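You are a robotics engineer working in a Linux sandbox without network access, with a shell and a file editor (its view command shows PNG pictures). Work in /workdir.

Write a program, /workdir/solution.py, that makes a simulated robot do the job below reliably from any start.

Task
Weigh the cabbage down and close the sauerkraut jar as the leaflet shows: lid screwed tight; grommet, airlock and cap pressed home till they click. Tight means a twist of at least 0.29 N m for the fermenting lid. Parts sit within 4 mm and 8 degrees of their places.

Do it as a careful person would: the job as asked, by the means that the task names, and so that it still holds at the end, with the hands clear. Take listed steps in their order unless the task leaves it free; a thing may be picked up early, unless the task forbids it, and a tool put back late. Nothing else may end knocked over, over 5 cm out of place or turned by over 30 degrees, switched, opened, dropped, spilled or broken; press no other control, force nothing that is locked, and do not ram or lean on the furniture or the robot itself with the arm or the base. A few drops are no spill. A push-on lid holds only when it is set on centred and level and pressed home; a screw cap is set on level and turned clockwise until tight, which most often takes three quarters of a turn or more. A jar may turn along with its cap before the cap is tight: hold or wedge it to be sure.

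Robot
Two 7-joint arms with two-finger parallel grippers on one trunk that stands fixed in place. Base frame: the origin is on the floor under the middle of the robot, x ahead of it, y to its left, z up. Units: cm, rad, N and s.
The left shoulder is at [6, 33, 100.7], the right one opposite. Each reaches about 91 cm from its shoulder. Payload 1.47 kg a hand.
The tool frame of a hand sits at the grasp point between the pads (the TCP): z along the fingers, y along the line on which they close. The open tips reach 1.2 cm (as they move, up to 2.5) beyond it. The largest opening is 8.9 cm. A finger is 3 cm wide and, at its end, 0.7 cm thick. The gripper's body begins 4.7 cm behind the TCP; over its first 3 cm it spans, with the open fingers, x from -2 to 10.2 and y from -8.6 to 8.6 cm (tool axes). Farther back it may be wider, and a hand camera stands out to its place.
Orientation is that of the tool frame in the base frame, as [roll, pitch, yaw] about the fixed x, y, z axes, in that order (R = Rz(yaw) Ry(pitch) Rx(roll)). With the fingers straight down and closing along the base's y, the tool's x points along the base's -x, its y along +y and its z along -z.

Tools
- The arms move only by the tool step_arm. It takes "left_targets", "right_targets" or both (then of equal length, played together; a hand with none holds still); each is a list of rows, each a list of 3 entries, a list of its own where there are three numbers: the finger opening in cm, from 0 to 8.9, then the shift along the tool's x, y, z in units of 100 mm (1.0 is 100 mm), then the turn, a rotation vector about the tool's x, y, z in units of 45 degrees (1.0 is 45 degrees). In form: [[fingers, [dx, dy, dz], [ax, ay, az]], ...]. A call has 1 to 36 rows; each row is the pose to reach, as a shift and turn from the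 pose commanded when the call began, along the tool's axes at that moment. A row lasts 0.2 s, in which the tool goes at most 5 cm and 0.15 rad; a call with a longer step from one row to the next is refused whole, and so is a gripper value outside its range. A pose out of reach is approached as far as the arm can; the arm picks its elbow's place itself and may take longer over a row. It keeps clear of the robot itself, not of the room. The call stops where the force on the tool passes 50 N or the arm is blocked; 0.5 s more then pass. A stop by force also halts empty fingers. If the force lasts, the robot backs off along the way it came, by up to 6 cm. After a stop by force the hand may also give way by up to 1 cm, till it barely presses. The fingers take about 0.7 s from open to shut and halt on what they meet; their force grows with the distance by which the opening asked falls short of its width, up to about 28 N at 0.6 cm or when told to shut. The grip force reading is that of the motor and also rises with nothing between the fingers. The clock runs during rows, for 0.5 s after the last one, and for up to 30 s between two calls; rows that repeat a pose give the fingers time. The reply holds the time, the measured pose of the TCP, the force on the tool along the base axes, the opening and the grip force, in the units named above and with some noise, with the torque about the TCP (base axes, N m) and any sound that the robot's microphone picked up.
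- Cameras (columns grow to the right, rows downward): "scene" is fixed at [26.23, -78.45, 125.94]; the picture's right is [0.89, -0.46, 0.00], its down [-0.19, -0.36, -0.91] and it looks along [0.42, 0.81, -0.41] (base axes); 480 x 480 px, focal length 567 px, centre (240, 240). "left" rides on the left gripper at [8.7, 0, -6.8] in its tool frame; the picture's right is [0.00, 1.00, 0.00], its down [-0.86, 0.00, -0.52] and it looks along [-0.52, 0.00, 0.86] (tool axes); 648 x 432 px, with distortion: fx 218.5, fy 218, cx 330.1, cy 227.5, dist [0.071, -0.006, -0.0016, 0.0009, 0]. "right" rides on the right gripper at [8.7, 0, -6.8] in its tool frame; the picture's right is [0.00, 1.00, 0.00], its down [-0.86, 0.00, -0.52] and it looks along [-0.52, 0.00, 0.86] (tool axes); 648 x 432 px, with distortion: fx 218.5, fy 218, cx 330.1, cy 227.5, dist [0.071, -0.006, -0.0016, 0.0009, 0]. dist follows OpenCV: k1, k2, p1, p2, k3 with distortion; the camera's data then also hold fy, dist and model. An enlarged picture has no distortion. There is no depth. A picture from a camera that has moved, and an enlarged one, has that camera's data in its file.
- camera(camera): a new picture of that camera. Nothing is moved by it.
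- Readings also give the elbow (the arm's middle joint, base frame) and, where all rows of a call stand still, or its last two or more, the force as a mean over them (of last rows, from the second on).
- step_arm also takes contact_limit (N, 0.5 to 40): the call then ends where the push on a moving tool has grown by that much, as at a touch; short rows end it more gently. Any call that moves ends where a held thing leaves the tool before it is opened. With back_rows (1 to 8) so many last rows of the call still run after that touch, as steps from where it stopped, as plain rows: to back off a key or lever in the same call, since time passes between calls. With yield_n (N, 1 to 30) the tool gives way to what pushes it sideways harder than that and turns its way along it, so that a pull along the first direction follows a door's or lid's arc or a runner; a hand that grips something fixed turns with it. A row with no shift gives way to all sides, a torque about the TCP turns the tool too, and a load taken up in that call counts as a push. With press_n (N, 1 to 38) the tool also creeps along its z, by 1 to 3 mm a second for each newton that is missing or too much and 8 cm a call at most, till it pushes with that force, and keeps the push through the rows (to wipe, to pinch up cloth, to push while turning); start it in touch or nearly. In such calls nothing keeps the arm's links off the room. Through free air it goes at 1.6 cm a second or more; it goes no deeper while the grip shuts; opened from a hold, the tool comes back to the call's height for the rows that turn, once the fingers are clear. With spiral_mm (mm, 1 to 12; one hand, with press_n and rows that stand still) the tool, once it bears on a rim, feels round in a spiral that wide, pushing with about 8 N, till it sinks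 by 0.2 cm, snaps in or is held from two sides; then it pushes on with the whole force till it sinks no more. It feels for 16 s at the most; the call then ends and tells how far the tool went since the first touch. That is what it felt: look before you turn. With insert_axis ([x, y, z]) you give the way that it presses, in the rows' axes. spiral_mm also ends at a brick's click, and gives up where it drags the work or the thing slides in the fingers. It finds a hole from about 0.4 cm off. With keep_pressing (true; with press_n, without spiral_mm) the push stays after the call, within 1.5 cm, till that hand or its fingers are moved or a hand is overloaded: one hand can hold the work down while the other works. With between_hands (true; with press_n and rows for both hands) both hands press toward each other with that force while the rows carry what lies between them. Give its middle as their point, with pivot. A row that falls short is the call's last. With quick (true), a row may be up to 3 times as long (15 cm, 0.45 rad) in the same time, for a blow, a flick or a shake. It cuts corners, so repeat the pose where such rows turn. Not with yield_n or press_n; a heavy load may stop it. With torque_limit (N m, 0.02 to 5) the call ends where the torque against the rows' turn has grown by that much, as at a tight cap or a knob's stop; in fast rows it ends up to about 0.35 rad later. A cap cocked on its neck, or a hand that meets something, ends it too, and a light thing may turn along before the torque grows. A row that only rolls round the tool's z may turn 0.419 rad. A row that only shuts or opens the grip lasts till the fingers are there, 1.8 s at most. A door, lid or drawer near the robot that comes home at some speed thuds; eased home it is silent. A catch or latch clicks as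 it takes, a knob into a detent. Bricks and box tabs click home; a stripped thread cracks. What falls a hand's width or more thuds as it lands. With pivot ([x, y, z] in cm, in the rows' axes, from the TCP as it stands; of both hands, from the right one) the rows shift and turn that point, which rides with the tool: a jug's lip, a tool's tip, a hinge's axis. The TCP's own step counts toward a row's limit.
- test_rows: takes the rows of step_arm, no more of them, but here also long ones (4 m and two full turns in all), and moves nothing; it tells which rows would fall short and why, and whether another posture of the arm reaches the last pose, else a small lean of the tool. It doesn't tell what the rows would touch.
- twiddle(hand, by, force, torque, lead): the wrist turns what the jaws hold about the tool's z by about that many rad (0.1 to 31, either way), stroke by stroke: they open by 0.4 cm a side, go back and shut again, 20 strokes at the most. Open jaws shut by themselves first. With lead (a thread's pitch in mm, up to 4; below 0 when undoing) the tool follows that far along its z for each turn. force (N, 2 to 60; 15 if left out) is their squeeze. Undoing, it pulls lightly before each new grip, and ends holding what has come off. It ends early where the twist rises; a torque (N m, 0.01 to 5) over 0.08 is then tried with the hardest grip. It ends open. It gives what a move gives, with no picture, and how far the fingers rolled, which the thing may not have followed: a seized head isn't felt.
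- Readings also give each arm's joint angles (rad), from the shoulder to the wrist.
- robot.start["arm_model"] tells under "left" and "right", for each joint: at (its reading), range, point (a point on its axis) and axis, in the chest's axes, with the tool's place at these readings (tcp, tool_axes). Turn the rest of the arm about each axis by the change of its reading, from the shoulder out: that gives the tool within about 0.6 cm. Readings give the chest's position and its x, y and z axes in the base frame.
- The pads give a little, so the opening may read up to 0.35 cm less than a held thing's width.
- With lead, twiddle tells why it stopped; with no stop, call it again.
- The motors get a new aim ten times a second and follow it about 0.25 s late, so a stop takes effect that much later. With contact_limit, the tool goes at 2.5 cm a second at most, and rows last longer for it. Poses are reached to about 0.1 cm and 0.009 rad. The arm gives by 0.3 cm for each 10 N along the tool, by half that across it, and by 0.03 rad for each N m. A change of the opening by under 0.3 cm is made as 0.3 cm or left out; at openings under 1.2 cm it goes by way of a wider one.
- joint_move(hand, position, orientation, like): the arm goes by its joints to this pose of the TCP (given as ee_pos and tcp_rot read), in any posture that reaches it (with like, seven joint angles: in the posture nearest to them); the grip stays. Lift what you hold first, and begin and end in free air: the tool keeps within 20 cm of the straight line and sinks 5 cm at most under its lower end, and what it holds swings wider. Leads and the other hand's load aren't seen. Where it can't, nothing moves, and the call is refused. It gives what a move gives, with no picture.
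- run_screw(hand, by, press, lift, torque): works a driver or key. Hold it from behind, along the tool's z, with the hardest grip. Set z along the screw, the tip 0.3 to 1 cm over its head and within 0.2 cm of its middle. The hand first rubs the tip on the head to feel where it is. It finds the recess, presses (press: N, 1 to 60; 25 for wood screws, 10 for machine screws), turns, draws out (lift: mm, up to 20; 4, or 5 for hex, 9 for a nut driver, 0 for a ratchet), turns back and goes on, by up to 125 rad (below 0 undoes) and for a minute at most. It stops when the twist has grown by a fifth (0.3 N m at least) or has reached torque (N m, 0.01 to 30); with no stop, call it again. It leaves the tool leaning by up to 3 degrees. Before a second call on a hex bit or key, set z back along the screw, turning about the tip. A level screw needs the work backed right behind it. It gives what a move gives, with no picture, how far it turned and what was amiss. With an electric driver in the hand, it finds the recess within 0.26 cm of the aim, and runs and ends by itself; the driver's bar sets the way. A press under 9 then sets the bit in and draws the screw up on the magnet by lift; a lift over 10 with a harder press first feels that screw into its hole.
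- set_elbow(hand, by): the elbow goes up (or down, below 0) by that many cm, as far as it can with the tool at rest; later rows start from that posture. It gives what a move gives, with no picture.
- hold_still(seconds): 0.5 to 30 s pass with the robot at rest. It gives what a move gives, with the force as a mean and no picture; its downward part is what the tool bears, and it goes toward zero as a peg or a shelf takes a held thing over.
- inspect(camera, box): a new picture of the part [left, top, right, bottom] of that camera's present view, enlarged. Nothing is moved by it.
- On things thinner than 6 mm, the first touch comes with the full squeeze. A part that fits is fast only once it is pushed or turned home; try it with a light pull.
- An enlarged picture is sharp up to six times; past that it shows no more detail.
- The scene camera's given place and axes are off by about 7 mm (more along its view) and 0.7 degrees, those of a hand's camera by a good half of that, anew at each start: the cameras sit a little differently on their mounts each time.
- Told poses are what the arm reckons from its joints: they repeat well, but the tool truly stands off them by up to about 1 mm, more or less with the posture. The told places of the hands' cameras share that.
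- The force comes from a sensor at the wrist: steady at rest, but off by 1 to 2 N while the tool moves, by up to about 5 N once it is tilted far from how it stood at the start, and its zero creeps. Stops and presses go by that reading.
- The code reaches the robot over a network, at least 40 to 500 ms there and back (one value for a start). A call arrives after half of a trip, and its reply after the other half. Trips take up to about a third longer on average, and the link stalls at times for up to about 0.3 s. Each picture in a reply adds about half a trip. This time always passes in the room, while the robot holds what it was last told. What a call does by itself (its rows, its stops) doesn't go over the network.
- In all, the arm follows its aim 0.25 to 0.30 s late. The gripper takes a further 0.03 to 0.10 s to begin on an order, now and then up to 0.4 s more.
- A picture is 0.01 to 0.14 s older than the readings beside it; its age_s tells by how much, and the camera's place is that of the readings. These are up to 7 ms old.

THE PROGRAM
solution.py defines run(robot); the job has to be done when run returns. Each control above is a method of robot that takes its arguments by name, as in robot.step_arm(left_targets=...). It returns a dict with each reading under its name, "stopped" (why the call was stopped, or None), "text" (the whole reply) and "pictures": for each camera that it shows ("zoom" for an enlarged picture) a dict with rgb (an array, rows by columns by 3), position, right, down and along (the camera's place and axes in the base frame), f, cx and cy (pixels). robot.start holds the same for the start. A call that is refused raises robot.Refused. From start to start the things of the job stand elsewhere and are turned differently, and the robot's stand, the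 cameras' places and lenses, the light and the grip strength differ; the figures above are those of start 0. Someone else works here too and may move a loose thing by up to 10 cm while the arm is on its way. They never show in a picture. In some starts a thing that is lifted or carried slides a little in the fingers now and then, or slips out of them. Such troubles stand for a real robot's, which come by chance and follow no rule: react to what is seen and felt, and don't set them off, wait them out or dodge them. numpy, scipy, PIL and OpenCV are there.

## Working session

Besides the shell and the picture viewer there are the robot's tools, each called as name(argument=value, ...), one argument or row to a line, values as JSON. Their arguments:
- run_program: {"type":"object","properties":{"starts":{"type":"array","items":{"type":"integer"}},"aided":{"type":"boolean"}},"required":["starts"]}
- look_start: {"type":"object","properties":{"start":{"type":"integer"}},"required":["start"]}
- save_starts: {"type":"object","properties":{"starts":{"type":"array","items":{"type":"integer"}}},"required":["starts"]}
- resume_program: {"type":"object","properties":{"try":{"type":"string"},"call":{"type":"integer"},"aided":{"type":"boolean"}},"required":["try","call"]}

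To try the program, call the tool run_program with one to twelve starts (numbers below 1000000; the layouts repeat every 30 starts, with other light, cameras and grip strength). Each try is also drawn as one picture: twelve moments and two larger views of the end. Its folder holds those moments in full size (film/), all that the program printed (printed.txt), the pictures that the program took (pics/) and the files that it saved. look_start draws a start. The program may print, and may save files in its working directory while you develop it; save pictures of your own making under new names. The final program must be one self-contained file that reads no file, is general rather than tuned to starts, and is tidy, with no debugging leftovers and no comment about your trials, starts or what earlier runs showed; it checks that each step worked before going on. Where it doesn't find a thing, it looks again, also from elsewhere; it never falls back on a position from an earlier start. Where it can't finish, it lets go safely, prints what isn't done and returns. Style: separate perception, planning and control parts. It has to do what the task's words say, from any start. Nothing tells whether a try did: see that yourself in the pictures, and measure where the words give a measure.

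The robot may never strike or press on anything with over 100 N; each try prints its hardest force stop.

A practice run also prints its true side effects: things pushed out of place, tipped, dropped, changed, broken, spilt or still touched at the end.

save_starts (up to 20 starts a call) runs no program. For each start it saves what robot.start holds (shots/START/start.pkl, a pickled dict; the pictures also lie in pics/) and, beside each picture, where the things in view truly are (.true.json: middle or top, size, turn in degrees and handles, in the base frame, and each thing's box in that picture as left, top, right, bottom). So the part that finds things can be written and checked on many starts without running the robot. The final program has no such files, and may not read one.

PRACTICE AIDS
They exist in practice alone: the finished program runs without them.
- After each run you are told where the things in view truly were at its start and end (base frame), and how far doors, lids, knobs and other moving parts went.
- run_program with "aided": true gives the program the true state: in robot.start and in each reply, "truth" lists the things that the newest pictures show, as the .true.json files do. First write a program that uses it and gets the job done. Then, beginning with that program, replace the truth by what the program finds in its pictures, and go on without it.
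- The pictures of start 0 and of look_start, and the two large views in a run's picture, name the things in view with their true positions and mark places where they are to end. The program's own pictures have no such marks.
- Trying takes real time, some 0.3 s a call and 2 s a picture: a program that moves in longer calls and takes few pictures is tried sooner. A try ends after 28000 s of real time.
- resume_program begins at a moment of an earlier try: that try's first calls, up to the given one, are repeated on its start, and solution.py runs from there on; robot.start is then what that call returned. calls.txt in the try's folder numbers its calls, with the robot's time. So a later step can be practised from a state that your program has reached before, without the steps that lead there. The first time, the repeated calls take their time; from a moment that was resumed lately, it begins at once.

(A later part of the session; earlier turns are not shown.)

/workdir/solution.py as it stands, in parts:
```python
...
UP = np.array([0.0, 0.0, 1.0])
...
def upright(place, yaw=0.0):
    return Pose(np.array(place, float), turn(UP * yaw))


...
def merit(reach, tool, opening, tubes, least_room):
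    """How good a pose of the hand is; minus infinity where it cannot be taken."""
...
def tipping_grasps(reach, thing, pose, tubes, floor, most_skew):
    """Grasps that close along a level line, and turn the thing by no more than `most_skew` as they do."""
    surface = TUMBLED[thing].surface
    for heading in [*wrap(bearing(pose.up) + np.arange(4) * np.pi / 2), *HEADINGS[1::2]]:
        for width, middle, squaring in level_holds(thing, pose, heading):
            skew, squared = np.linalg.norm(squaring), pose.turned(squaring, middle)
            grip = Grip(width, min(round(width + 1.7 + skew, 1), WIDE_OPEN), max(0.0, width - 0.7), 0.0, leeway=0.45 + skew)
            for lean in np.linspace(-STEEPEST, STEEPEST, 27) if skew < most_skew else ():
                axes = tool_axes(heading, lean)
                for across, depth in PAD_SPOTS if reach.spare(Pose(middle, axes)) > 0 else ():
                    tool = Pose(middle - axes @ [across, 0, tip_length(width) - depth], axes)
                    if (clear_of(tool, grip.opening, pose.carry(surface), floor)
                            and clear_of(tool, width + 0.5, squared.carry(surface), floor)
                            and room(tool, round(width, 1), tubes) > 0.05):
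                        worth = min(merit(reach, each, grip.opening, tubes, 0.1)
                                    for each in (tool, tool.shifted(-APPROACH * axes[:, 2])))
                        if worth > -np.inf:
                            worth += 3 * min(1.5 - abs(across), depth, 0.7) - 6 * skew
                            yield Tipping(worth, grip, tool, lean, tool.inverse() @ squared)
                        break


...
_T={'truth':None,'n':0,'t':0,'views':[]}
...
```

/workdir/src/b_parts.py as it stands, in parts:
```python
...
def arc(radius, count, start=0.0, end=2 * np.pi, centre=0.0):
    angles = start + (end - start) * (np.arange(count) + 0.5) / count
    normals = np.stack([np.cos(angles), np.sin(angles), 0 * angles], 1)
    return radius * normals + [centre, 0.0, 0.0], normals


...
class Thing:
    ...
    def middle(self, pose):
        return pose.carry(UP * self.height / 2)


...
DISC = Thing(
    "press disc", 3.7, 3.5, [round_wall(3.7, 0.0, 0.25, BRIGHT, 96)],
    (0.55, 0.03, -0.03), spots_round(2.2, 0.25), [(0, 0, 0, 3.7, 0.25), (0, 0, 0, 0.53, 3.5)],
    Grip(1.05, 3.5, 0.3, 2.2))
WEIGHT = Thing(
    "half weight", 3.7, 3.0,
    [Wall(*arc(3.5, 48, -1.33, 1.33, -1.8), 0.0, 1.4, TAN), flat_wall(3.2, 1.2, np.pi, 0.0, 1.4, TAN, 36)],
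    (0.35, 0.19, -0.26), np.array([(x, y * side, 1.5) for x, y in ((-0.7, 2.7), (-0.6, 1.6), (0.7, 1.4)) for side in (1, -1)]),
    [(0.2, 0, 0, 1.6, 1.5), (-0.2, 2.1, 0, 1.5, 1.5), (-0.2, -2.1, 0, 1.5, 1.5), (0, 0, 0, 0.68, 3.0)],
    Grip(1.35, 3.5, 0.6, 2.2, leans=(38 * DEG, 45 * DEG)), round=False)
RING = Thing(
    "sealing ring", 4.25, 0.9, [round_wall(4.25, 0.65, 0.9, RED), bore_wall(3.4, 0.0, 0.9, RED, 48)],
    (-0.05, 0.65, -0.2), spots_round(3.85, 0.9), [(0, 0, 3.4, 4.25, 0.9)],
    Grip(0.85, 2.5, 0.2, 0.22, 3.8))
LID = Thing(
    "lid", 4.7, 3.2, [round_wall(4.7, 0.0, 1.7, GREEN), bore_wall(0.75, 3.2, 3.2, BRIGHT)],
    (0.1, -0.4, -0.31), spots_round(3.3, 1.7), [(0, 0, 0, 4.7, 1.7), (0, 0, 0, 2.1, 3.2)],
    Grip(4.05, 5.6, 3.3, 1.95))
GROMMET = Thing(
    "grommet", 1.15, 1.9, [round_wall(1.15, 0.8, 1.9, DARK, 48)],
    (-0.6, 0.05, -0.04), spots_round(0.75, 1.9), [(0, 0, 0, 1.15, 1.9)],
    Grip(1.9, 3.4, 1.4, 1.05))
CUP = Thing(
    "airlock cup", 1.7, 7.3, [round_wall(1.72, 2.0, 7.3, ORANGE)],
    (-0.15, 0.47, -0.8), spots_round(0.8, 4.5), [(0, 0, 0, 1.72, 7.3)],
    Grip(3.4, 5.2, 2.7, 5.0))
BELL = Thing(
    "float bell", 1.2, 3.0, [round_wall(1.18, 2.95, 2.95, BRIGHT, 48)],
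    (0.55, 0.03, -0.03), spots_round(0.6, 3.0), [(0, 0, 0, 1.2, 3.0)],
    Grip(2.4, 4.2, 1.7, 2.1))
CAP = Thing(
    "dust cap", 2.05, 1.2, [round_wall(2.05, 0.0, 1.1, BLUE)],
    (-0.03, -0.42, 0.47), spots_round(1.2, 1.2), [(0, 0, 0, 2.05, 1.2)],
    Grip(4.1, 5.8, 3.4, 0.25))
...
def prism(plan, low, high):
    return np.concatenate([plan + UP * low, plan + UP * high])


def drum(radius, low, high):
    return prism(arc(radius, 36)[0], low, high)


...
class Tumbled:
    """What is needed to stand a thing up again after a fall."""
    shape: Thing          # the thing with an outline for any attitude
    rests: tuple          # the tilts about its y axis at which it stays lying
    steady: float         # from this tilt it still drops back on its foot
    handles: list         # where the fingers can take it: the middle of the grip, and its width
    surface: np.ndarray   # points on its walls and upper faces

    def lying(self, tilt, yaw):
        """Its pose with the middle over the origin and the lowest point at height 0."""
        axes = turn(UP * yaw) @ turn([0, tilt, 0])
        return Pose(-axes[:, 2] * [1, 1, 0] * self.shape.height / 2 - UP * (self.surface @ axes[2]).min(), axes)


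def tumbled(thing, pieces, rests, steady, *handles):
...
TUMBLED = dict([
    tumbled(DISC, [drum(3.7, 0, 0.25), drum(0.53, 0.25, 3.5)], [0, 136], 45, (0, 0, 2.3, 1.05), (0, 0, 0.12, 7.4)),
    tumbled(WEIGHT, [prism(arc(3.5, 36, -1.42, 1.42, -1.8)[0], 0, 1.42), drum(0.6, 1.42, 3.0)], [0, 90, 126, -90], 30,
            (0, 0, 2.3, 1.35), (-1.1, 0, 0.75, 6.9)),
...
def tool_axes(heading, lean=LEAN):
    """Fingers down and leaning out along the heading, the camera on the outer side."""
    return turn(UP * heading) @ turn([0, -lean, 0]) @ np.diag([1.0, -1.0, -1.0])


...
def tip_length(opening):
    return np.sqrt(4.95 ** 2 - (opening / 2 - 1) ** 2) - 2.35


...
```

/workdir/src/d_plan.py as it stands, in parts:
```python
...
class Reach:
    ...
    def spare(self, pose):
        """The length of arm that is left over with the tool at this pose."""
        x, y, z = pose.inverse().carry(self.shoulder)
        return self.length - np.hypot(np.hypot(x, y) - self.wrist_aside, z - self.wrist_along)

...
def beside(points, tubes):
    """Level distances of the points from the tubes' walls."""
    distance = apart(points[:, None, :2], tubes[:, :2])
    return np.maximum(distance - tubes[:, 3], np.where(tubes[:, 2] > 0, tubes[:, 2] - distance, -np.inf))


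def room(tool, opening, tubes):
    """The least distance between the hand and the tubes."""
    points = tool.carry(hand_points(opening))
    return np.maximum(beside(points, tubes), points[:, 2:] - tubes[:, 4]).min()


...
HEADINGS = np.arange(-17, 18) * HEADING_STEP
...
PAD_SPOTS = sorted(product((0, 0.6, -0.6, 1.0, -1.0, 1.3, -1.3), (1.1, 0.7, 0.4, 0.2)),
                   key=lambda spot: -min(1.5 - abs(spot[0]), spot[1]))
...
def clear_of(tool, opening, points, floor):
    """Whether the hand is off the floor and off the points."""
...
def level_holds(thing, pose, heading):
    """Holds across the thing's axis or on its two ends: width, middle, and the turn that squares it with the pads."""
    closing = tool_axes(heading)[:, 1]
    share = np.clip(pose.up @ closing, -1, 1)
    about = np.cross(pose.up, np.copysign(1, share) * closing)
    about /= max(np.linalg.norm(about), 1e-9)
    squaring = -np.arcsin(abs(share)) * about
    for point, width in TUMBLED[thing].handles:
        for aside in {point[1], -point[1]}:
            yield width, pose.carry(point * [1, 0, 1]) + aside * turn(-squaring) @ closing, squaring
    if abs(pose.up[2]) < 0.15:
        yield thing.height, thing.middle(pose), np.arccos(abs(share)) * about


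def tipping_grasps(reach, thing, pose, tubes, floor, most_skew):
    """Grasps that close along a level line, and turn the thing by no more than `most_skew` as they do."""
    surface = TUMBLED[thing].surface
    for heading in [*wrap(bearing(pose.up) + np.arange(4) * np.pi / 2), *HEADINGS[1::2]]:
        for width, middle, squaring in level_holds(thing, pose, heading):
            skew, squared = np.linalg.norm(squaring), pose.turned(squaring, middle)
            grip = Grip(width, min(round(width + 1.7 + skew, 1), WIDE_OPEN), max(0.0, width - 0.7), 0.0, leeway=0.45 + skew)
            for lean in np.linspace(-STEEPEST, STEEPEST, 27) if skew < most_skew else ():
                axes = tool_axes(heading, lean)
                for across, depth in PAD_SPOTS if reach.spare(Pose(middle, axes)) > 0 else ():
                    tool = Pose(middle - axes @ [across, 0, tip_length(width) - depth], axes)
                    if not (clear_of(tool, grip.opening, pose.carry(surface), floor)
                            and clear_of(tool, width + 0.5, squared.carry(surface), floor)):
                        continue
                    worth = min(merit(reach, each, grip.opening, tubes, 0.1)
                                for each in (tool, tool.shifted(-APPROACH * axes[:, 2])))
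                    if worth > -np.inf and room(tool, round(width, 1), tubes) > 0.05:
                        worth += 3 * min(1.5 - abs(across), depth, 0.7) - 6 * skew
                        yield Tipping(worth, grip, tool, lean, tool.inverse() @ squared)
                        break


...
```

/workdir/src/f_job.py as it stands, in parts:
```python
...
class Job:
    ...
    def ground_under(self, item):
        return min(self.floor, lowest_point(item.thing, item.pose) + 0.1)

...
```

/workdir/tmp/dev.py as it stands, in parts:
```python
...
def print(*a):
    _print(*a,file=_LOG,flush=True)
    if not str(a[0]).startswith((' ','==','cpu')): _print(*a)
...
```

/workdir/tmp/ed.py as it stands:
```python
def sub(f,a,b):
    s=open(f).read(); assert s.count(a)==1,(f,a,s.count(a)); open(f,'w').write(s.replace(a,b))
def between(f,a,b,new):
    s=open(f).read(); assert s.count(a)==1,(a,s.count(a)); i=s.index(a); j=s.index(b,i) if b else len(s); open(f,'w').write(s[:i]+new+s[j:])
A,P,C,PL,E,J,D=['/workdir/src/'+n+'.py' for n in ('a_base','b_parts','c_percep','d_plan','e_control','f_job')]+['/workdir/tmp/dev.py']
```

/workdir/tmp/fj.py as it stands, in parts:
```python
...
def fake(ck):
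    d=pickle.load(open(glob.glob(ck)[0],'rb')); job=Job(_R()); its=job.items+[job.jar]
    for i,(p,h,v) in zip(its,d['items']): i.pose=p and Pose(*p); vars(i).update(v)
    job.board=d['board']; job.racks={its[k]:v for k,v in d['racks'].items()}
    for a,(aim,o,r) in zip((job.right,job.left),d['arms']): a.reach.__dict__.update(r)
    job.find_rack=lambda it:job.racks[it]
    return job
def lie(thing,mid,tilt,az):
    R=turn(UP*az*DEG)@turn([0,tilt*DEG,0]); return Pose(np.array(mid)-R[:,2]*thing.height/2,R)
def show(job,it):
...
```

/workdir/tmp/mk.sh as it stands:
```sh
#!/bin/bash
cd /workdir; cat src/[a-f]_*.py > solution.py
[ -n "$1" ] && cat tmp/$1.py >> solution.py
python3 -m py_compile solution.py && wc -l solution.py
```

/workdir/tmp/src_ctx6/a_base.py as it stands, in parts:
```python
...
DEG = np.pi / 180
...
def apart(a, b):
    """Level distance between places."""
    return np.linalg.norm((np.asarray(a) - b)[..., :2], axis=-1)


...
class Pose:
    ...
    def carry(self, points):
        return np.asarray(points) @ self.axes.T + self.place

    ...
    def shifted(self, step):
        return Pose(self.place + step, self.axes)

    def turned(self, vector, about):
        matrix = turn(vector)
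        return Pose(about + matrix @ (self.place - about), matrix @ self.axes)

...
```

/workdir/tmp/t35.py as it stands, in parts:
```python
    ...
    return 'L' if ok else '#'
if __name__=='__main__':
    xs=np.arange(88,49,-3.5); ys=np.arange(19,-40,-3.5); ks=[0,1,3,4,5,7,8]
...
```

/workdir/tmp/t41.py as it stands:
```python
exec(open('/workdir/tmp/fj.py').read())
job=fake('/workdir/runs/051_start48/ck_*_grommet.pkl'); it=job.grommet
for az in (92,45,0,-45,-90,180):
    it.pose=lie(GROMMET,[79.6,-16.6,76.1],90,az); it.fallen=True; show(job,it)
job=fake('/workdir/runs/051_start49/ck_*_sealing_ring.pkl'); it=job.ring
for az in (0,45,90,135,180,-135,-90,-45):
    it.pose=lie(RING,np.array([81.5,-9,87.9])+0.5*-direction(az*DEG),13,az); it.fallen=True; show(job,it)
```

```bash
cd /workdir; cat > tmp/e3.py <<'E'
exec(open('/workdir/tmp/ed.py').read())
between(P,"TUMBLED = dict([","LABEL_DISTANCE,",'''TUMBLED = dict([
    tumbled(DISC, [drum(3.7, 0, 0.25), drum(0.53, 0.25, 3.5)], [0, 136], 45, (0, 0, 2.3, 1.05), (0, 0, 0.12, 7.4)),
    tumbled(WEIGHT, [prism(arc(3.5, 36, -1.42, 1.42, -1.8)[0], 0, 1.42), drum(0.6, 1.42, 3.0)], [0, 90, 126, -90], 30,
            (0, 0, 2.3, 1.35), (-1.1, 0, 0.75, 6.9)),
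    tumbled(RING, [drum(4.25, 0.65, 0.9), drum(3.8, 0, 0.65)], [0, 180], 55, (0, 3.6, 0.35, 0.55), (0, 3.8, 0.75, 0.85)),
    tumbled(LID, [drum(4.7, 0, 1.7), drum(2.1, 1.7, 3.2)], [0, 180], 50, (0, 4.5, 0.4, 0.5), (0, 0, 2.6, 4.05)),
    tumbled(GROMMET, [drum(1.15, 0.88, 1.9), drum(0.62, 0, 0.88)], [0, 90, 180], 0, (0, 0, 1.4, 1.9), (0, 0, 0.45, 1.15)),
    tumbled(CUP, [drum(1.68, 2.05, 7.3), drum(0.38, 0, 2.05)], [0, 90, 180], 0,
            (0, 0, 3.0, 3.4), (0, 0, 5.0, 3.4), (0, 0, 6.3, 3.4)),
    tumbled(BELL, [drum(1.2, 0, 3.0)], [0, 90, 180], 0, (0, 0, 0.7, 2.4), (0, 0, 1.5, 2.4), (0, 0, 2.3, 2.4)),
    tumbled(CAP, [drum(2.05, 0, 1.2)], [0, 90, 180], 35, (0, 0, 0.6, 4.1))])

''')
E
python3 tmp/e3.py; python3 tmp/t41.py | head -6; nproc
cat > tmp/t43.py <<'E'
exec(open('/workdir/tmp/fj.py').read())
import sys
from multiprocessing import Pool
def one(a):
    name,seed=a; r=np.random.default_rng(seed)
    job=fake(f'/workdir/runs/051_start46/ck_*_{name}.pkl'); it=next(i for i in job.items if i.thing.name.replace(' ','_')==name and not i.fitted)
    tubes=job.tubes(without=it); T=TUMBLED[it.thing]
    while True:
        p=np.array([78,-12,job.floor])+np.r_[r.normal(0,7,2),0]
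        if not(56<p[0]<90 and -35<p[1]<17): continue
        pose=T.lying(90*DEG if it.thing is not WEIGHT else r.choice(T.rests[1:]),r.uniform(-3.14,3.14)).shifted(p)
        if beside(pose.carry(T.surface),tubes*[1,1,0,1,1]).min()>0.05: break
    it.pose=pose; it.fallen=True
    import io,contextlib; b=io.StringIO()
    with contextlib.redirect_stdout(b): show(job,it)
    return b.getvalue().strip()+' r %.1f'%apart(it.thing.middle(pose),job.jar.pose.place)
if __name__=='__main__':
    with Pool(4) as p:
        for name in sys.argv[1:]:
            R=p.map(one,[(name,s) for s in range(24)])
            print(name,'none',sum('NONE' in x for x in R),'skewed',sum('skew' in x and not any(f'skew {k} ' in x for k in range(5)) for x in R),'max cpu',max(float(x.split('cpu')[1].split()[0]) for x in R))
            for x in R:
                if 'NONE' in x: print('  ',x)
E
OMP_NUM_THREADS=1 timeout 560 python3 tmp/t43.py grommet airlock_cup float_bell
```

```text
grommet mid [ 79.6 -16.6  76.1] tilt 90 az 92: NONE cpu 7.3
grommet mid [ 79.6 -16.6  76.1] tilt 90 az 45: NONE cpu 9.1
grommet mid [ 79.6 -16.6  76.1] tilt 90 az 0: NONE cpu 7.3
grommet mid [ 79.6 -16.6  76.1] tilt 90 az -45: NONE cpu 8.6
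grommet mid [ 79.6 -16.6  76.1] tilt 90 az -90: ->0 w 1.9 skew 10 h 80 lean 45 -> h 90 lean -45 spot [ 64.81 -20.    74.96] merit 0.6 cpu 3.9
grommet mid [ 79.6 -16.6  76.1] tilt 90 az 180: NONE cpu 7.5
2
grommet none 3 skewed 2 max cpu 10.9
   grommet mid [85.37  0.44 76.16] tilt 90 az -47: NONE cpu 1.3 r 10.2
   grommet mid [83.07 -0.67 76.16] tilt 90 az -97: NONE cpu 2.4 r 8.5
   grommet mid [ 89.81 -12.33  76.16] tilt 90 az 173: NONE cpu 1.0 r 9.0
airlock_cup none 2 skewed 0 max cpu 11.1
   airlock cup mid [85.37  0.44 76.69] tilt 90 az -47: NONE cpu 1.9 r 10.2
   airlock cup mid [85.22  0.72 76.69] tilt 90 az -172: NONE cpu 5.6 r 10.4
float_bell none 4 skewed 0 max cpu 6.7
   float bell mid [85.37  0.44 76.21] tilt 90 az -47: NONE cpu 1.1 r 10.2
   float bell mid [83.07 -0.67 76.21] tilt 90 az -97: NONE cpu 2.5 r 8.5
   float bell mid [85.22  0.72 76.21] tilt 90 az -172: NONE cpu 2.0 r 10.4
   float bell mid [ 89.81 -12.33  76.21] tilt 90 az 173: NONE cpu 1.4 r 9.0
```

```bash
cd /workdir; cat > tmp/t44.py <<'E'
exec(open('/workdir/tmp/fj.py').read())
job=fake('/workdir/runs/051_start48/ck_*_grommet.pkl'); it=job.grommet
pose=it.pose=lie(GROMMET,[79.6,-16.6,76.1],90,92); tubes=job.tubes(without=it); reach=job.right.reach
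surface=TUMBLED[GROMMET].surface; floor=job.ground_under(it); print(floor)
for h in (60,70,80):
  for width,middle,sq in level_holds(GROMMET,pose,h*DEG):
    skew=np.linalg.norm(sq); squared=pose.turned(sq,middle); op=round(width+1.7+skew,1); out=[]
    for l in range(15,66,5):
        axes=tool_axes(h*DEG,l*DEG)
        for across,depth in PAD_SPOTS:
            tool=Pose(middle-axes@[across,0,tip_length(width)-depth],axes)
            a,b=clear_of(tool,op,pose.carry(surface),floor),clear_of(tool,width+.5,squared.carry(surface),floor)
            if a: out.append((round(room(tool,op,tubes),2),b,l,across,depth,round(reach.spare(tool),1),round(room(tool.shifted(-4*axes[:,2]),op,tubes),2)))
    print(h,width,round(skew/DEG),max(out),max([o for o in out if o[1]],default=None))
E
python3 tmp/t44.py
```

```text
74.95641127239014
60 1.9 32 (np.float64(-0.32), True, 50, -1.0, 0.2, np.float64(7.7), np.float64(-0.25)) (np.float64(-0.32), True, 50, -1.0, 0.2, np.float64(7.7), np.float64(-0.25))
60 1.15 32 (np.float64(-0.01), False, 45, -1.3, 0.2, np.float64(7.1), np.float64(0.81)) (np.float64(-1.5), True, 15, 1.3, 0.2, np.float64(2.4), np.float64(1.45))
60 1.9 58 (np.float64(-0.12), True, 45, -1.0, 0.2, np.float64(7.2), np.float64(0.61)) (np.float64(-0.12), True, 45, -1.0, 0.2, np.float64(7.2), np.float64(0.61))
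70 1.9 22 (np.float64(-0.15), True, 50, -1.3, 0.2, np.float64(5.0), np.float64(-0.15)) (np.float64(-0.15), True, 50, -1.3, 0.2, np.float64(5.0), np.float64(-0.15))
70 1.15 22 (np.float64(0.42), False, 30, 0, 0.2, np.float64(3.2), np.float64(2.53)) (np.float64(-1.29), True, 15, 1.3, 0.2, np.float64(1.2), np.float64(1.45))
70 1.9 68 (np.float64(0.29), False, 35, 0, 0.2, np.float64(3.9), np.float64(2.34)) (np.float64(0.14), True, 45, -1.3, 0.2, np.float64(4.6), np.float64(0.83))
80 1.9 12 (np.float64(-0.11), True, 50, -1.3, 0.2, np.float64(1.9), np.float64(0.04)) (np.float64(-0.11), True, 50, -1.3, 0.2, np.float64(1.9), np.float64(0.04))
80 1.15 12 (np.float64(0.5), False, 30, 0, 0.2, np.float64(1.1), np.float64(2.31)) (np.float64(-1.1), True, 15, 1.3, 0.2, np.float64(-0.1), np.float64(1.45))
80 1.9 78 (np.float64(0.46), False, 40, 0, 0.2, np.float64(1.7), np.float64(1.15)) (np.float64(0.17), True, 45, -1.3, 0.2, np.float64(1.8), np.float64(0.83))
```

```bash
cd /workdir; cat > tmp/e4.py <<'E'
exec(open('/workdir/tmp/ed.py').read())
sub(P,"(0, 0, 1.4, 1.9), (0, 0, 0.45, 1.15)),","(0, 0, 1.4, 1.9), (0, 0, 0.95, 1.9)),")
sub(P,"(0, 0, 3.0, 3.4), (0, 0, 5.0, 3.4), (0, 0, 6.3, 3.4)),","(0, 0, 5.0, 3.4), (0, 0, 6.3, 3.4), (0, 0, 3.0, 3.4)),")
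sub(P,"(0, 0, 0.7, 2.4), (0, 0, 1.5, 2.4), (0, 0, 2.3, 2.4)),","(0, 0, 1.5, 2.4), (0, 0, 2.3, 2.4), (0, 0, 0.7, 2.4)),")
sub(P,"(0, 4.5, 0.4, 0.5), (0, 0, 2.6, 4.05)),","(0, 0, 2.6, 4.05), (0, 4.5, 0.4, 0.5)),")
sub(P,"# where the fingers can take it: the middle of the grip, and its width","# where the fingers can take it, the surest first: the middle of the grip, and its width")
sub(PL,"""        for width, middle, squaring in level_holds(thing, pose, heading):
""","""        for rank, width, middle, squaring in level_holds(thing, pose, heading):
""")
sub(PL,"depth, 0.7) - 6 * skew","depth, 0.7) - 6 * skew - 0.6 * rank")
sub(PL,"its two ends: width, middle, and the turn that squares it with the pads.","its ends: rank, width, middle, and the turn that squares it with the pads.")
sub(PL,"""    for point, width in TUMBLED[thing].handles:
        for aside in {point[1], -point[1]}:
            yield width,""","""    for rank, (point, width) in enumerate(TUMBLED[thing].handles):
        for aside in {point[1], -point[1]}:
            yield rank, width,""")
sub(PL,"        yield thing.height, thing.middle","        yield 0, thing.height, thing.middle")
E
python3 tmp/e4.py; python3 tmp/t41.py | head -7; tmp/mk.sh dev; cp runs/051_start49/ck_113_sealing_ring.pkl /dev/null 2>&1; ls runs/051_start49/*.pkl;  grep -n '' runs/051_start49/calls.txt | sed -n '112,128p' | cut -c1-100
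```

```text
grommet mid [ 79.6 -16.6  76.1] tilt 90 az 92: NONE cpu 7.3
grommet mid [ 79.6 -16.6  76.1] tilt 90 az 45: NONE cpu 10.9
grommet mid [ 79.6 -16.6  76.1] tilt 90 az 0: NONE cpu 8.6
grommet mid [ 79.6 -16.6  76.1] tilt 90 az -45: NONE cpu 10.0
grommet mid [ 79.6 -16.6  76.1] tilt 90 az -90: ->0 w 1.9 skew 10 h 80 lean 45 -> h 90 lean -45 spot [ 64.81 -20.    74.96] merit 0.6 cpu 4.2
grommet mid [ 79.6 -16.6  76.1] tilt 90 az 180: NONE cpu 8.7
sealing ring mid [81.  -9.  87.9] tilt 13 az 0: ->0 w 0.85 skew 0 h 0 lean 35 -> h 30 lean 48 spot [79.28  6.81 75.05] merit 5.0 cpu 2.6
2112 solution.py
runs/051_start49/ck_113_sealing_ring.pkl
runs/051_start49/ck_26_press_disc.pkl
runs/051_start49/ck_48_half_weight.pkl
runs/051_start49/ck_69_half_weight.pkl
runs/051_start49/views.pkl
112:112 233.6 s step_arm
113:113 233.8 s inspect
114:114 237.4 s step_arm
115:115 237.5 s camera
116:116 237.7 s inspect
117:117 240.4 s step_arm
118:118 242.3 s step_arm
119:119 242.4 s inspect
120:120 243.9 s step_arm
121:121 245.4 s step_arm
122:122 249.1 s step_arm
123:123 249.2 s inspect
124:124 251.8 s step_arm
125:125 253.5 s step_arm
126:126 255.2 s step_arm
127:127 257.8 s step_arm
128:128 257.9 s inspect
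```

```bash
cd /workdir; sed -i 's/for width,middle,sq in level_holds/for rank,width,middle,sq in level_holds/' tmp/t44.py; cat >> tmp/t44.py <<'E'
print(len(list(tipping_grasps(reach,GROMMET,pose,tubes,floor,50*DEG))), HEADINGS[1::2]/DEG)
E
python3 tmp/t44.py | sed 's/np.float64//g'
```

```text
74.95641127239014
60 1.9 32 ((-0.32), True, 50, -1.0, 0.2, (7.7), (-0.25)) ((-0.32), True, 50, -1.0, 0.2, (7.7), (-0.25))
60 1.9 32 ((-0.15), True, 45, -1.0, 0.2, (7.2), (0.61)) ((-0.15), True, 45, -1.0, 0.2, (7.2), (0.61))
60 1.9 58 ((-0.12), True, 45, -1.0, 0.2, (7.2), (0.61)) ((-0.12), True, 45, -1.0, 0.2, (7.2), (0.61))
70 1.9 22 ((-0.15), True, 50, -1.3, 0.2, (5.0), (-0.15)) ((-0.15), True, 50, -1.3, 0.2, (5.0), (-0.15))
70 1.9 22 ((0.14), False, 35, 0, 0.2, (3.9), (2.34)) ((0.08), True, 30, 0, 0.2, (3.2), (2.42))
70 1.9 68 ((0.29), False, 35, 0, 0.2, (3.9), (2.34)) ((0.14), True, 45, -1.3, 0.2, (4.6), (0.83))
80 1.9 12 ((-0.11), True, 50, -1.3, 0.2, (1.9), (0.04)) ((-0.11), True, 50, -1.3, 0.2, (1.9), (0.04))
80 1.9 12 ((0.09), True, 30, 0, 0.2, (1.1), (2.43)) ((0.09), True, 30, 0, 0.2, (1.1), (2.43))
80 1.9 78 ((0.46), False, 40, 0, 0.2, (1.7), (1.15)) ((0.17), True, 45, -1.3, 0.2, (1.8), (0.83))
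0 [-160. -140. -120. -100.  -80.  -60.  -40.  -20.    0.   20.   40.   60.   80.  100.  120.  140.  160.]
```

```bash
cd /workdir; cat > tmp/e5.py <<'E'
exec(open('/workdir/tmp/ed.py').read())
sub(PL,"worth = min(merit(reach, each, grip.opening, tubes, 0.1)\n","worth = min(merit(reach, each, grip.opening, tubes, 0.0)\n")
sub(PL,"room(tool, round(width, 1), tubes) > 0.05:","room(tool, round(width, 1), tubes) > 0:")
E
python3 tmp/e5.py; python3 tmp/t41.py | head -6; tmp/mk.sh dev; cp runs/051_start49/ck_113_sealing_ring.pkl tmp/resume.pkl
cat > tmp/x_after.py <<'E'

# ---- practice only: resume after a drop ----
_load0=_load
def _load(job):
    _load0(job); arm=job.right; arm.aim=arm.pose; arm.order=arm.width
    it=next(i for i in job.items if not i.fitted and i.thing.name==_T['resume']['tag'])
    it.pose=upright(job.jar.pose.place+UP*12); it.fallen=True
E
cat tmp/x_after.py >> solution.py
```

```text
grommet mid [ 79.6 -16.6  76.1] tilt 90 az 92: NONE cpu 7.6
grommet mid [ 79.6 -16.6  76.1] tilt 90 az 45: NONE cpu 8.7
grommet mid [ 79.6 -16.6  76.1] tilt 90 az 0: NONE cpu 7.8
grommet mid [ 79.6 -16.6  76.1] tilt 90 az -45: NONE cpu 10.6
grommet mid [ 79.6 -16.6  76.1] tilt 90 az -90: ->0 w 1.9 skew 10 h 80 lean 45 -> h 90 lean -45 spot [ 64.81 -20.    74.96] merit 0.3 cpu 4.7
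grommet mid [ 79.6 -16.6  76.1] tilt 90 az 180: NONE cpu 9.3
2112 solution.py
```

resume_program(
  try="051_start49",
  call=126,
  aided=true,
)

```text
start 49: the program ran to its end; ended at 689 s after 246 calls; force stops 0; side effects: none; picture: runs/052_start49/film.png
truly, at the start (base frame, cm): press disc middle [62.5, 3.5, 76.7], turned -90.0 degrees; half weight middle [62.5, 12.4, 76.5], turned -90.0 degrees; half weight middle [73.0, 12.4, 76.5], turned -90.0 degrees; sealing ring middle [62.5, -7.6, 75.4], turned -90.0 degrees; float bell middle [60.0, -29.0, 76.5], turned -90.0 degrees; fermenting lid middle [62.5, -19.8, 76.6], turned -90.0 degrees; rubber grommet middle [74.0, -25.0, 77.4], turned -90.0 degrees; airlock cup middle [74.0, -30.8, 78.9], turned -90.0 degrees; dust cap middle [66.5, -31.2, 75.6], turned -90.0 degrees
truly, at the end (base frame, cm): press disc middle [81.5, -9.0, 85.3], turned -94.0 degrees; half weight middle [81.6, -6.9, 85.4], turned 87.0 degrees; half weight middle [81.2, -11.0, 85.4], turned -95.0 degrees; sealing ring middle [81.5, -9.0, 87.3], turned -98.0 degrees; float bell middle [81.4, -9.1, 93.1], turned -92.0 degrees; fermenting lid middle [81.5, -9.0, 88.0], turned 172.0 degrees; rubber grommet middle [81.5, -9.0, 89.6], turned -66.0 degrees; airlock cup middle [81.5, -9.0, 92.2], turned -90.0 degrees; dust cap middle [81.5, -9.0, 95.5], turned -90.0 degrees; slate slab middle [73.5, -9.0, 75.7], turned -90.0 degrees; sauerkraut jar middle [81.5, -9.0, 81.3], turned -94.0 degrees
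The lid is tight; it bore 0.42 N m.
The jar is closed.
```

```bash
cd /workdir; head -32 runs/052_start49/log.txt | cut -c1-170; cat >> tmp/t44.py <<'E'
for h in (80,):
  for rank,width,middle,sq in level_holds(GROMMET,pose,h*DEG):
    axes=tool_axes(h*DEG,30*DEG); tool=Pose(middle-axes@[0,0,tip_length(width)-.2],axes)
    print([merit(reach,e,3.8,tubes,0) for e in (tool,tool.shifted(-4*axes[:,2]))],room(tool,1.9,tubes),reach.spare(tool.shifted(3*UP)),reach.spare(tool.shifted(-4*axes[:,2])))
E
python3 tmp/t44.py | tail -4
```

```text
   [2] misfit       weight [81.42 -7.17 83.18] s 0.77 d [-0.15  0.12 -0.74] tilt 0.0 yaw 91.6 err [-0.09 -0.02 -0.72] Ttilt 0 Tyaw 92.0
   [4] misfit       weight [ 81.47 -10.81  83.88] s 0.82 d [-0.12  0.09 -0.04] tilt 0.0 yaw -91.2 err [ 0.07 -0.06 -0.02] Ttilt 0 Tyaw -91.0
== fit sealing ring t 259.7 call 4
   [14] STUDY sealing ring mid [81.2  -9.42 88.  ] tilt 13.4 az 37 score 0.92 open 0.00 err [ 0.1  -0.12  0.1 ] Ttilt 13
   TIP sealing ring 13->0 w 0.85 h 37 lean 30 -> h 30 lean 43 spot [67.28 -0.19 75.05] drop 0.08 merit 5.4 cpu 3.7
   [17] take w 0.81 f 27.6 q [ 0.15  0.83  0.26  1.22 -0.03  0.61 -0.35]
   [22] lower left 0.16 foot [67.32 -0.21 75.12]
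   [34] STUDY sealing ring mid [67.23 -0.21 75.5 ] tilt 0.4 az 131 score 0.92 open 0.00 err [ 0.13 -0.01  0.1 ] Ttilt 0
   [36] measure     ng ring [67.25 -0.19 75.05] s 1.00 d [ 0.01  0.02 -0.  ] tilt 0.0 err [0.15 0.01 0.1 ] Ttilt 0
   [40] pick_up     ng ring [67.25 -0.2  75.05] s 1.00 d [ 0.01 -0.01  0.  ] tilt 0.0 err [ 0.15 -0.    0.1 ] Ttilt 0
   [42] pick_up h 30->30 lean 31 goal [81.58 -9.09 86.97] merit 4.6 w 0.81 f 16.2 q [ 0.01 -0.11  0.14]
   [44] HELD        ng ring [ 80.54 -14.43  89.48] s 0.97 d [ 0.09  0.1  -0.01] tilt 0.1 err [ 0.14 -0.03  0.03] Ttilt 0
   [44] measure_bas jar     [81.63 -9.04 75.07] s 1.00 d [0.05 0.05 0.  ] tilt 0 err [ 0.13 -0.04  0.07] Ttilt 0
      [50] ['stopped in row 11 (right hand): CONTACT'] z 90.15
   [52] lower left 0.58 foot [81.64 -8.96 86.96]
   [56] misfit      ng ring [81.62 -9.02 86.97] s 0.93 d [-0.01  0.02  0.  ] tilt 0.0 err [ 0.12 -0.12  0.12] Ttilt 0
== fit lid t 349.7 call 56
   [59] measure     lid     [ 62.61 -19.92  75.06] s 1.00 d [ 0.03 -0.    0.02] tilt 0.0 err [ 0.11 -0.12  0.06] Ttilt 0
   [63] pick_up     lid     [ 62.64 -19.9   75.07] s 0.91 d [0.03 0.02 0.02] tilt 0.0 err [ 0.14 -0.1   0.07] Ttilt 0
   [65] pick_up h 20->20 lean 31 goal [81.62 -9.02 86.97] merit 6.4 w 4.04 f 19.6 q [ 0.26 -0.03 -0.02]
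   [67] HELD        lid     [ 78.25 -10.61  89.7 ] s 0.88 d [ 0.01  0.01 -0.01] tilt 0.3 err [0.14 0.   0.1 ] Ttilt 0
   [67] measure_bas ng ring [81.62 -8.99 86.97] s 1.00 d [-0.    0.03  0.  ] tilt 0 err [ 0.12 -0.09  0.12] Ttilt 0
      [69] ['stopped in row 10 (right hand): CONTACT'] z 91.88
   [71] lower left 0.59 foot [81.67 -9.07 86.99]
   [75] misfit      lid     [81.64 -9.09 86.94] s 0.99 d [ 0.03 -0.1  -0.03] tilt 0.0 err [ 0.14 -0.09  0.04] Ttilt 0
        h -18 z 91.75 Tz -0.04 F [ 0.7 -0.2  2.5] w 4.04
        h -17 z 91.65 Tz 0.0 F [-0.9 -0.3  2.8] w 4.08
        h -17 z 91.6 Tz 0.02 F [-0.9 -0.3  2.9] w 4.0
        h -17 z 91.54 Tz 0.0 F [-1.3  0.   2.8] w 4.04
        h -18 z 91.44 Tz 0.0 F [-1.5  0.2  2.4] w 4.08
        h -18 z 91.4 Tz 0.0 F [-1.   0.2  2.6] w 4.0
      [123] ['stopped in row 16 (right hand): the torque grew by the amount asked'] z 91.31
0 [-160. -140. -120. -100.  -80.  -60.  -40.  -20.    0.   20.   40.   60.   80.  100.  120.  140.  160.]
[-inf, np.float64(2.281054968148977)] -0.5073454205710997 1.1055832267338204 1.5218973440433743
[np.float64(0.19803129604856345), np.float64(2.277630122145335)] -0.06319536993314046 1.1129031880761744 1.5163496547029567
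[np.float64(0.19803129604856345), np.float64(2.277630122145335)] -0.06319536993314046 1.1129031880761744 1.5163496547029567
```

```bash
cd /workdir; cat > tmp/e6.py <<'E'
exec(open('/workdir/tmp/ed.py').read())
sub(PL,"room(tool, round(width, 1), tubes) > 0:","room(tool, round(width, 1), tubes) > -0.15:")
E
python3 tmp/e6.py; python3 tmp/t41.py | head -6; tmp/mk.sh dev; cp runs/051_start48/ck_247_grommet.pkl tmp/resume.pkl; cat tmp/x_after.py >> solution.py; sed -n '254,262p' runs/051_start48/calls.txt
```

```text
grommet mid [ 79.6 -16.6  76.1] tilt 90 az 92: ->90 w 1.9 skew 12 h 80 lean 30 -> h -110 lean 30 spot [ 64.81 -20.    74.96] merit -2.0 cpu 6.9
grommet mid [ 79.6 -16.6  76.1] tilt 90 az 45: ->90 w 1.9 skew 35 h 80 lean 30 -> h -110 lean 30 spot [ 64.81 -20.    74.96] merit -4.4 cpu 13.5
grommet mid [ 79.6 -16.6  76.1] tilt 90 az 0: ->90 w 1.9 skew 10 h 80 lean 30 -> h -90 lean 30 spot [ 64.81 -20.    74.96] merit -0.9 cpu 6.1
grommet mid [ 79.6 -16.6  76.1] tilt 90 az -45: ->90 w 1.9 skew 35 h 80 lean 30 -> h -90 lean 30 spot [ 64.81 -20.    74.96] merit -3.5 cpu 12.0
grommet mid [ 79.6 -16.6  76.1] tilt 90 az -90: ->0 w 1.9 skew 10 h 80 lean 45 -> h 90 lean -45 spot [ 64.81 -20.    74.96] merit 0.3 cpu 4.5
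grommet mid [ 79.6 -16.6  76.1] tilt 90 az 180: ->90 w 1.9 skew 10 h 80 lean 30 -> h 90 lean 30 spot [ 64.81 -20.    74.96] merit -0.8 cpu 6.0
2112 solution.py
254 539.6 s step_arm
255 541.2 s step_arm
256 544.1 s step_arm
257 546.0 s step_arm
258 547.9 s step_arm
259 550.6 s step_arm
260 550.9 s inspect
261 553.1 s step_arm
262 553.5 s inspect
```

resume_program(
  try="051_start48",
  call=258,
  aided=true,
)

```text
start 48: the program ran to its end; ended at 910 s after 177 calls; force stops 0; side effects: none; picture: runs/053_start48/film.png
truly, at the start (base frame, cm): press disc middle [62.5, 3.5, 76.7], turned -90.0 degrees; half weight middle [62.5, 12.4, 76.5], turned -90.0 degrees; half weight middle [73.0, 12.4, 76.5], turned -90.0 degrees; sealing ring middle [62.5, -7.6, 75.4], turned -90.0 degrees; float bell middle [60.0, -29.0, 76.5], turned -90.0 degrees; fermenting lid middle [62.5, -19.8, 76.6], turned -90.0 degrees; rubber grommet middle [74.0, -25.0, 77.4], turned -90.0 degrees; airlock cup middle [74.0, -30.8, 78.9], turned -90.0 degrees; dust cap middle [66.5, -31.2, 75.6], turned -90.0 degrees
truly, at the end (base frame, cm): press disc middle [81.6, -9.1, 85.3], turned -94.0 degrees; half weight middle [81.7, -7.0, 85.4], turned 88.0 degrees; half weight middle [81.4, -11.3, 85.4], turned -93.0 degrees; sealing ring middle [81.5, -9.0, 87.3], turned -93.0 degrees; float bell middle [81.5, -9.0, 93.1], turned -91.0 degrees; fermenting lid middle [81.5, -9.0, 88.0], turned -167.0 degrees; rubber grommet middle [81.5, -9.0, 89.7], turned -92.0 degrees; airlock cup middle [81.5, -9.0, 92.2], turned -85.0 degrees; dust cap middle [81.5, -9.0, 95.5], turned -90.0 degrees; slate slab middle [73.5, -9.0, 75.7], turned -90.0 degrees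; sauerkraut jar middle [81.5, -9.0, 81.3], turned -94.0 degrees
The jar is closed.
```

```bash
cd /workdir; sed -n '1,/fit airlock/p' runs/053_start48/log.txt | grep -v 'push \[' | cut -c1-170 | head -50; grep 'weight' runs/051_start48/log.txt | cut -c1-170
```

```text
   [2] misfit       weight [81.27 -7.73 83.87] s 0.21 d [-0.27 -0.53 -0.01] tilt 0.0 yaw 71.0 err [-0.35 -0.49 -0.03] Ttilt 0 Tyaw 87.0
   [4] misfit       weight [ 81.71 -10.04  83.87] s 0.26 d [ 0.14  0.75 -0.  ] tilt 0.0 yaw -63.8 err [ 0.32  1.03 -0.03] Ttilt 0 Tyaw -93.0
== fit grommet t 553.2 call 4
   [16] STUDY grommet mid [81.87 -9.11 76.33] tilt 6.7 az 175 score 0.24 open 0.00 err [2.27 7.49 0.23] Ttilt 90
   [28] STUDY grommet mid [ 79.59 -16.62  76.11] tilt 89.3 az 92 score 0.79 open 0.00 err [-0.01 -0.02  0.01] Ttilt 90
   TIP grommet 89->0 w 1.9 h 70 lean 65 -> h 70 lean -24 spot [ 64.81 -20.    74.96] drop 0.19 merit 4.2 cpu 1.2
   TIP grommet 89->89 w 1.9 h 80 lean 30 -> h -110 lean 30 spot [ 64.81 -20.    74.96] drop 0.00 merit -1.9 cpu 3.1
   [31] take w 1.57 f 10.6 q [-0.11  1.26  0.47  0.77  0.08  1.04 -1.42]
      [37] ['stopped in row 14 (right hand): CONTACT'] z 78.22
   [39] lower left 0.18 foot [ 65.16 -19.15  76.13]
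   [52] STUDY grommet mid [ 64.83 -20.15  76.08] tilt 90.7 az -105 score 0.81 open 0.00 err [ 0.03 -0.05 -0.02] Ttilt 90
   TIP grommet 91->0 w 1.9 h 75 lean 65 -> h 70 lean -26 spot [ 64.81 -20.    74.96] drop 0.52 merit 3.6 cpu 0.9
   [55] take w 1.57 f 10.2 q [-1.22  1.8   1.35  1.85 -0.81  0.67 -1.22]
   UNWIND from [-1.23  1.75  1.39  1.88 -0.8   0.67 -1.18]
   [58] unwind [ 0.15  0.1   0.04  1.85 -0.01  0.65  0.01]
   [63] lower left 0.04 foot [ 64.85 -19.97  75.28]
   [76] STUDY grommet mid [ 64.9  -19.97  75.98] tilt 2.6 az 179 score 0.99 open 0.00 err [0.1  0.03 0.08] Ttilt 0
   [78] measure     grommet [ 64.88 -19.99  75.  ] s 1.00 d [-0.07 -0.02 -0.02] tilt 0.0 err [0.08 0.01 0.05] Ttilt 0
   [81] pick_up     grommet [ 64.88 -19.99  74.97] s 1.00 d [ 0.   -0.    0.02] tilt 0.0 err [0.08 0.01 0.02] Ttilt 0
   [83] pick_up h 20->20 lean 31 goal [81.55 -9.07 88.78] merit 5.5 w 1.65 f 7.6 q [0.22 0.03 0.  ]
   [85] HELD        grommet [ 78.12 -10.28  91.39] s 1.00 d [-0.01 -0.    0.01] tilt 0.0 err [ 0.02  0.02 -0.06] Ttilt 0
   [85] measure_bas lid     [81.53 -9.02 86.43] s 1.00 d [-0.02  0.04  0.  ] tilt 0 err [ 0.03 -0.02  0.03] Ttilt 0
      [90] ['stopped in row 12 (right hand): CONTACT'] z 92.87
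   [92] lower left 0.62 foot [81.53 -9.01 88.81]
      [96] ['heard: snap'] z 92.72
   [97] press_home latched 1 foot [81.52 -9.03 88.67]
   [101] misfit      grommet [81.54 -9.01 88.71] s 1.00 d [ 0.01  0.01 -0.07] tilt 0.0 err [ 0.04 -0.01 -0.04] Ttilt 0
== fit airlock cup t 758.6 call 101
== fit half weight t 130.6 call 49
   [52] measure      weight [73.07 12.66 75.15] s 1.00 d [0.01 0.02 0.19] tilt 0.0 yaw -89.9 err [0.07 0.01 0.15] Ttilt 0 Tyaw -90.0
   [56] pick_up      weight [73.04 12.66 75.06] s 1.00 d [-0.02  0.    0.11] tilt 0.0 yaw -89.9 err [0.05 0.01 0.06] Ttilt 0 Tyaw -90.0
   [60] HELD         weight [ 79.91 -10.35  89.27] s 1.00 d [-0.06 -0.03 -0.13] tilt 0.3 yaw -92.4 err [ 0.01  0.01 -0.03] Ttilt 1 Tyaw -93.0
   [70] misfit       weight [ 81.58 -11.02  83.85] s 0.99 d [ 0.05 -0.21 -0.03] tilt 0.0 yaw -89.7 err [-0.02 -0.07 -0.05] Ttilt 0 Tyaw -90.0
== fit half weight t 175.7 call 70
   [73] measure      weight [62.54 12.66 75.16] s 1.00 d [0.02 0.02 0.21] tilt 0.0 yaw -90.0 err [0.04 0.01 0.16] Ttilt 0 Tyaw -90.0
   [77] pick_up      weight [62.74 12.16 74.96] s 0.00 d [ 0.2 -0.5  0. ] tilt 0.0 yaw -90.0 err [-3.16  7.71 -0.04] Ttilt 0 Tyaw -85.0
Trying again: the half weight is no longer between the fingers.
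   [83] measure      weight [65.91  4.5  75.19] s 1.00 d [0.03 0.02 0.22] tilt 0.0 yaw -84.7 err [0.03 0.05 0.19] Ttilt 0 Tyaw -85.0
   [86] pick_up      weight [65.88  4.49 75.  ] s 1.00 d [-0.02 -0.01  0.04] tilt 0.0 yaw -84.7 err [ 0.01  0.04 -0.  ] Ttilt 0 Tyaw -85.0
   [91] HELD         weight [63.82  2.95 77.04] s 0.91 d [ 0.04 -0.04 -0.  ] tilt 0.1 yaw 55.0 err [ 0.06  0.05 -0.06] Ttilt 1 Tyaw 56.0
   [101] measure      weight [63.85  2.97 75.18] s 1.00 d [0.02 0.01 0.22] tilt 0.0 yaw 55.6 err [ 0.09 -0.02  0.18] Ttilt 0 Tyaw 56.0
   [104] pick_up      weight [63.87  2.96 75.03] s 1.00 d [ 0.02 -0.02  0.07] tilt 0.0 yaw 55.6 err [ 0.11 -0.03  0.03] Ttilt 0 Tyaw 56.0
   [108] HELD         weight [ 80.32 -10.58  89.44] s 0.77 d [-0.   -0.05  0.01] tilt 0.0 yaw 90.2 err [ 0.02 -0.03 -0.06] Ttilt 0 Tyaw 90.0
   [118] misfit       weight [81.58 -7.16 83.97] s 1.00 d [0.05 0.06 0.1 ] tilt 0.0 yaw 91.5 err [ 0.08 -0.01  0.07] Ttilt 0 Tyaw 91.0
   [120] misfit       weight [ 81.62 -10.99  83.88] s 0.99 d [ 0.06 -0.16 -0.  ] tilt 0.0 yaw -89.3 err [ 0.02 -0.04 -0.02] Ttilt 0 Tyaw -89.0
   [122] misfit       weight [81.58 -7.15 83.97] s 0.99 d [0.05 0.07 0.1 ] tilt 0.0 yaw 91.6 err [ 0.08 -0.    0.07] Ttilt 0 Tyaw 91.0
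```

```bash
cd /workdir; ls runs/051_start48 runs/051_start48/film | head -40; tail -5 runs/051_start48/printed.txt | cut -c1-300; ls runs/ | wc -l; ls start0 start0/pics; cat start0/pics/000_scene.true.json 2>/dev/null | head -60
```

```text
runs/051_start48:
calls.txt
ck_122_sealing_ring.pkl
ck_143_lid.pkl
ck_193_tighten.pkl
ck_247_grommet.pkl
ck_26_press_disc.pkl
ck_49_half_weight.pkl
ck_70_half_weight.pkl
film
film.png
log.txt
pics
printed.txt
solution.py
views.pkl

runs/051_start48/film:
00_0s.png
01_55s.png
02_78s.png
03_106s.png
04_139s.png
05_176s.png
06_209s.png
07_263s.png
08_328s.png
09_406s.png
10_476s.png
11_578s.png
The lid does not sit right yet.
The lid is tight; it bore 0.43 N m.
Trying again: the grommet slipped out of the fingers.
The grommet does not sit right yet.
Not finished: the grommet has fallen where the hand cannot take it. Not fitted: grommet, airlock cup, float bell, dust cap.
101
start0:
pics

start0/pics:
000_left.json
000_left.png
000_right.json
000_right.png
000_scene.json
000_scene.png
```

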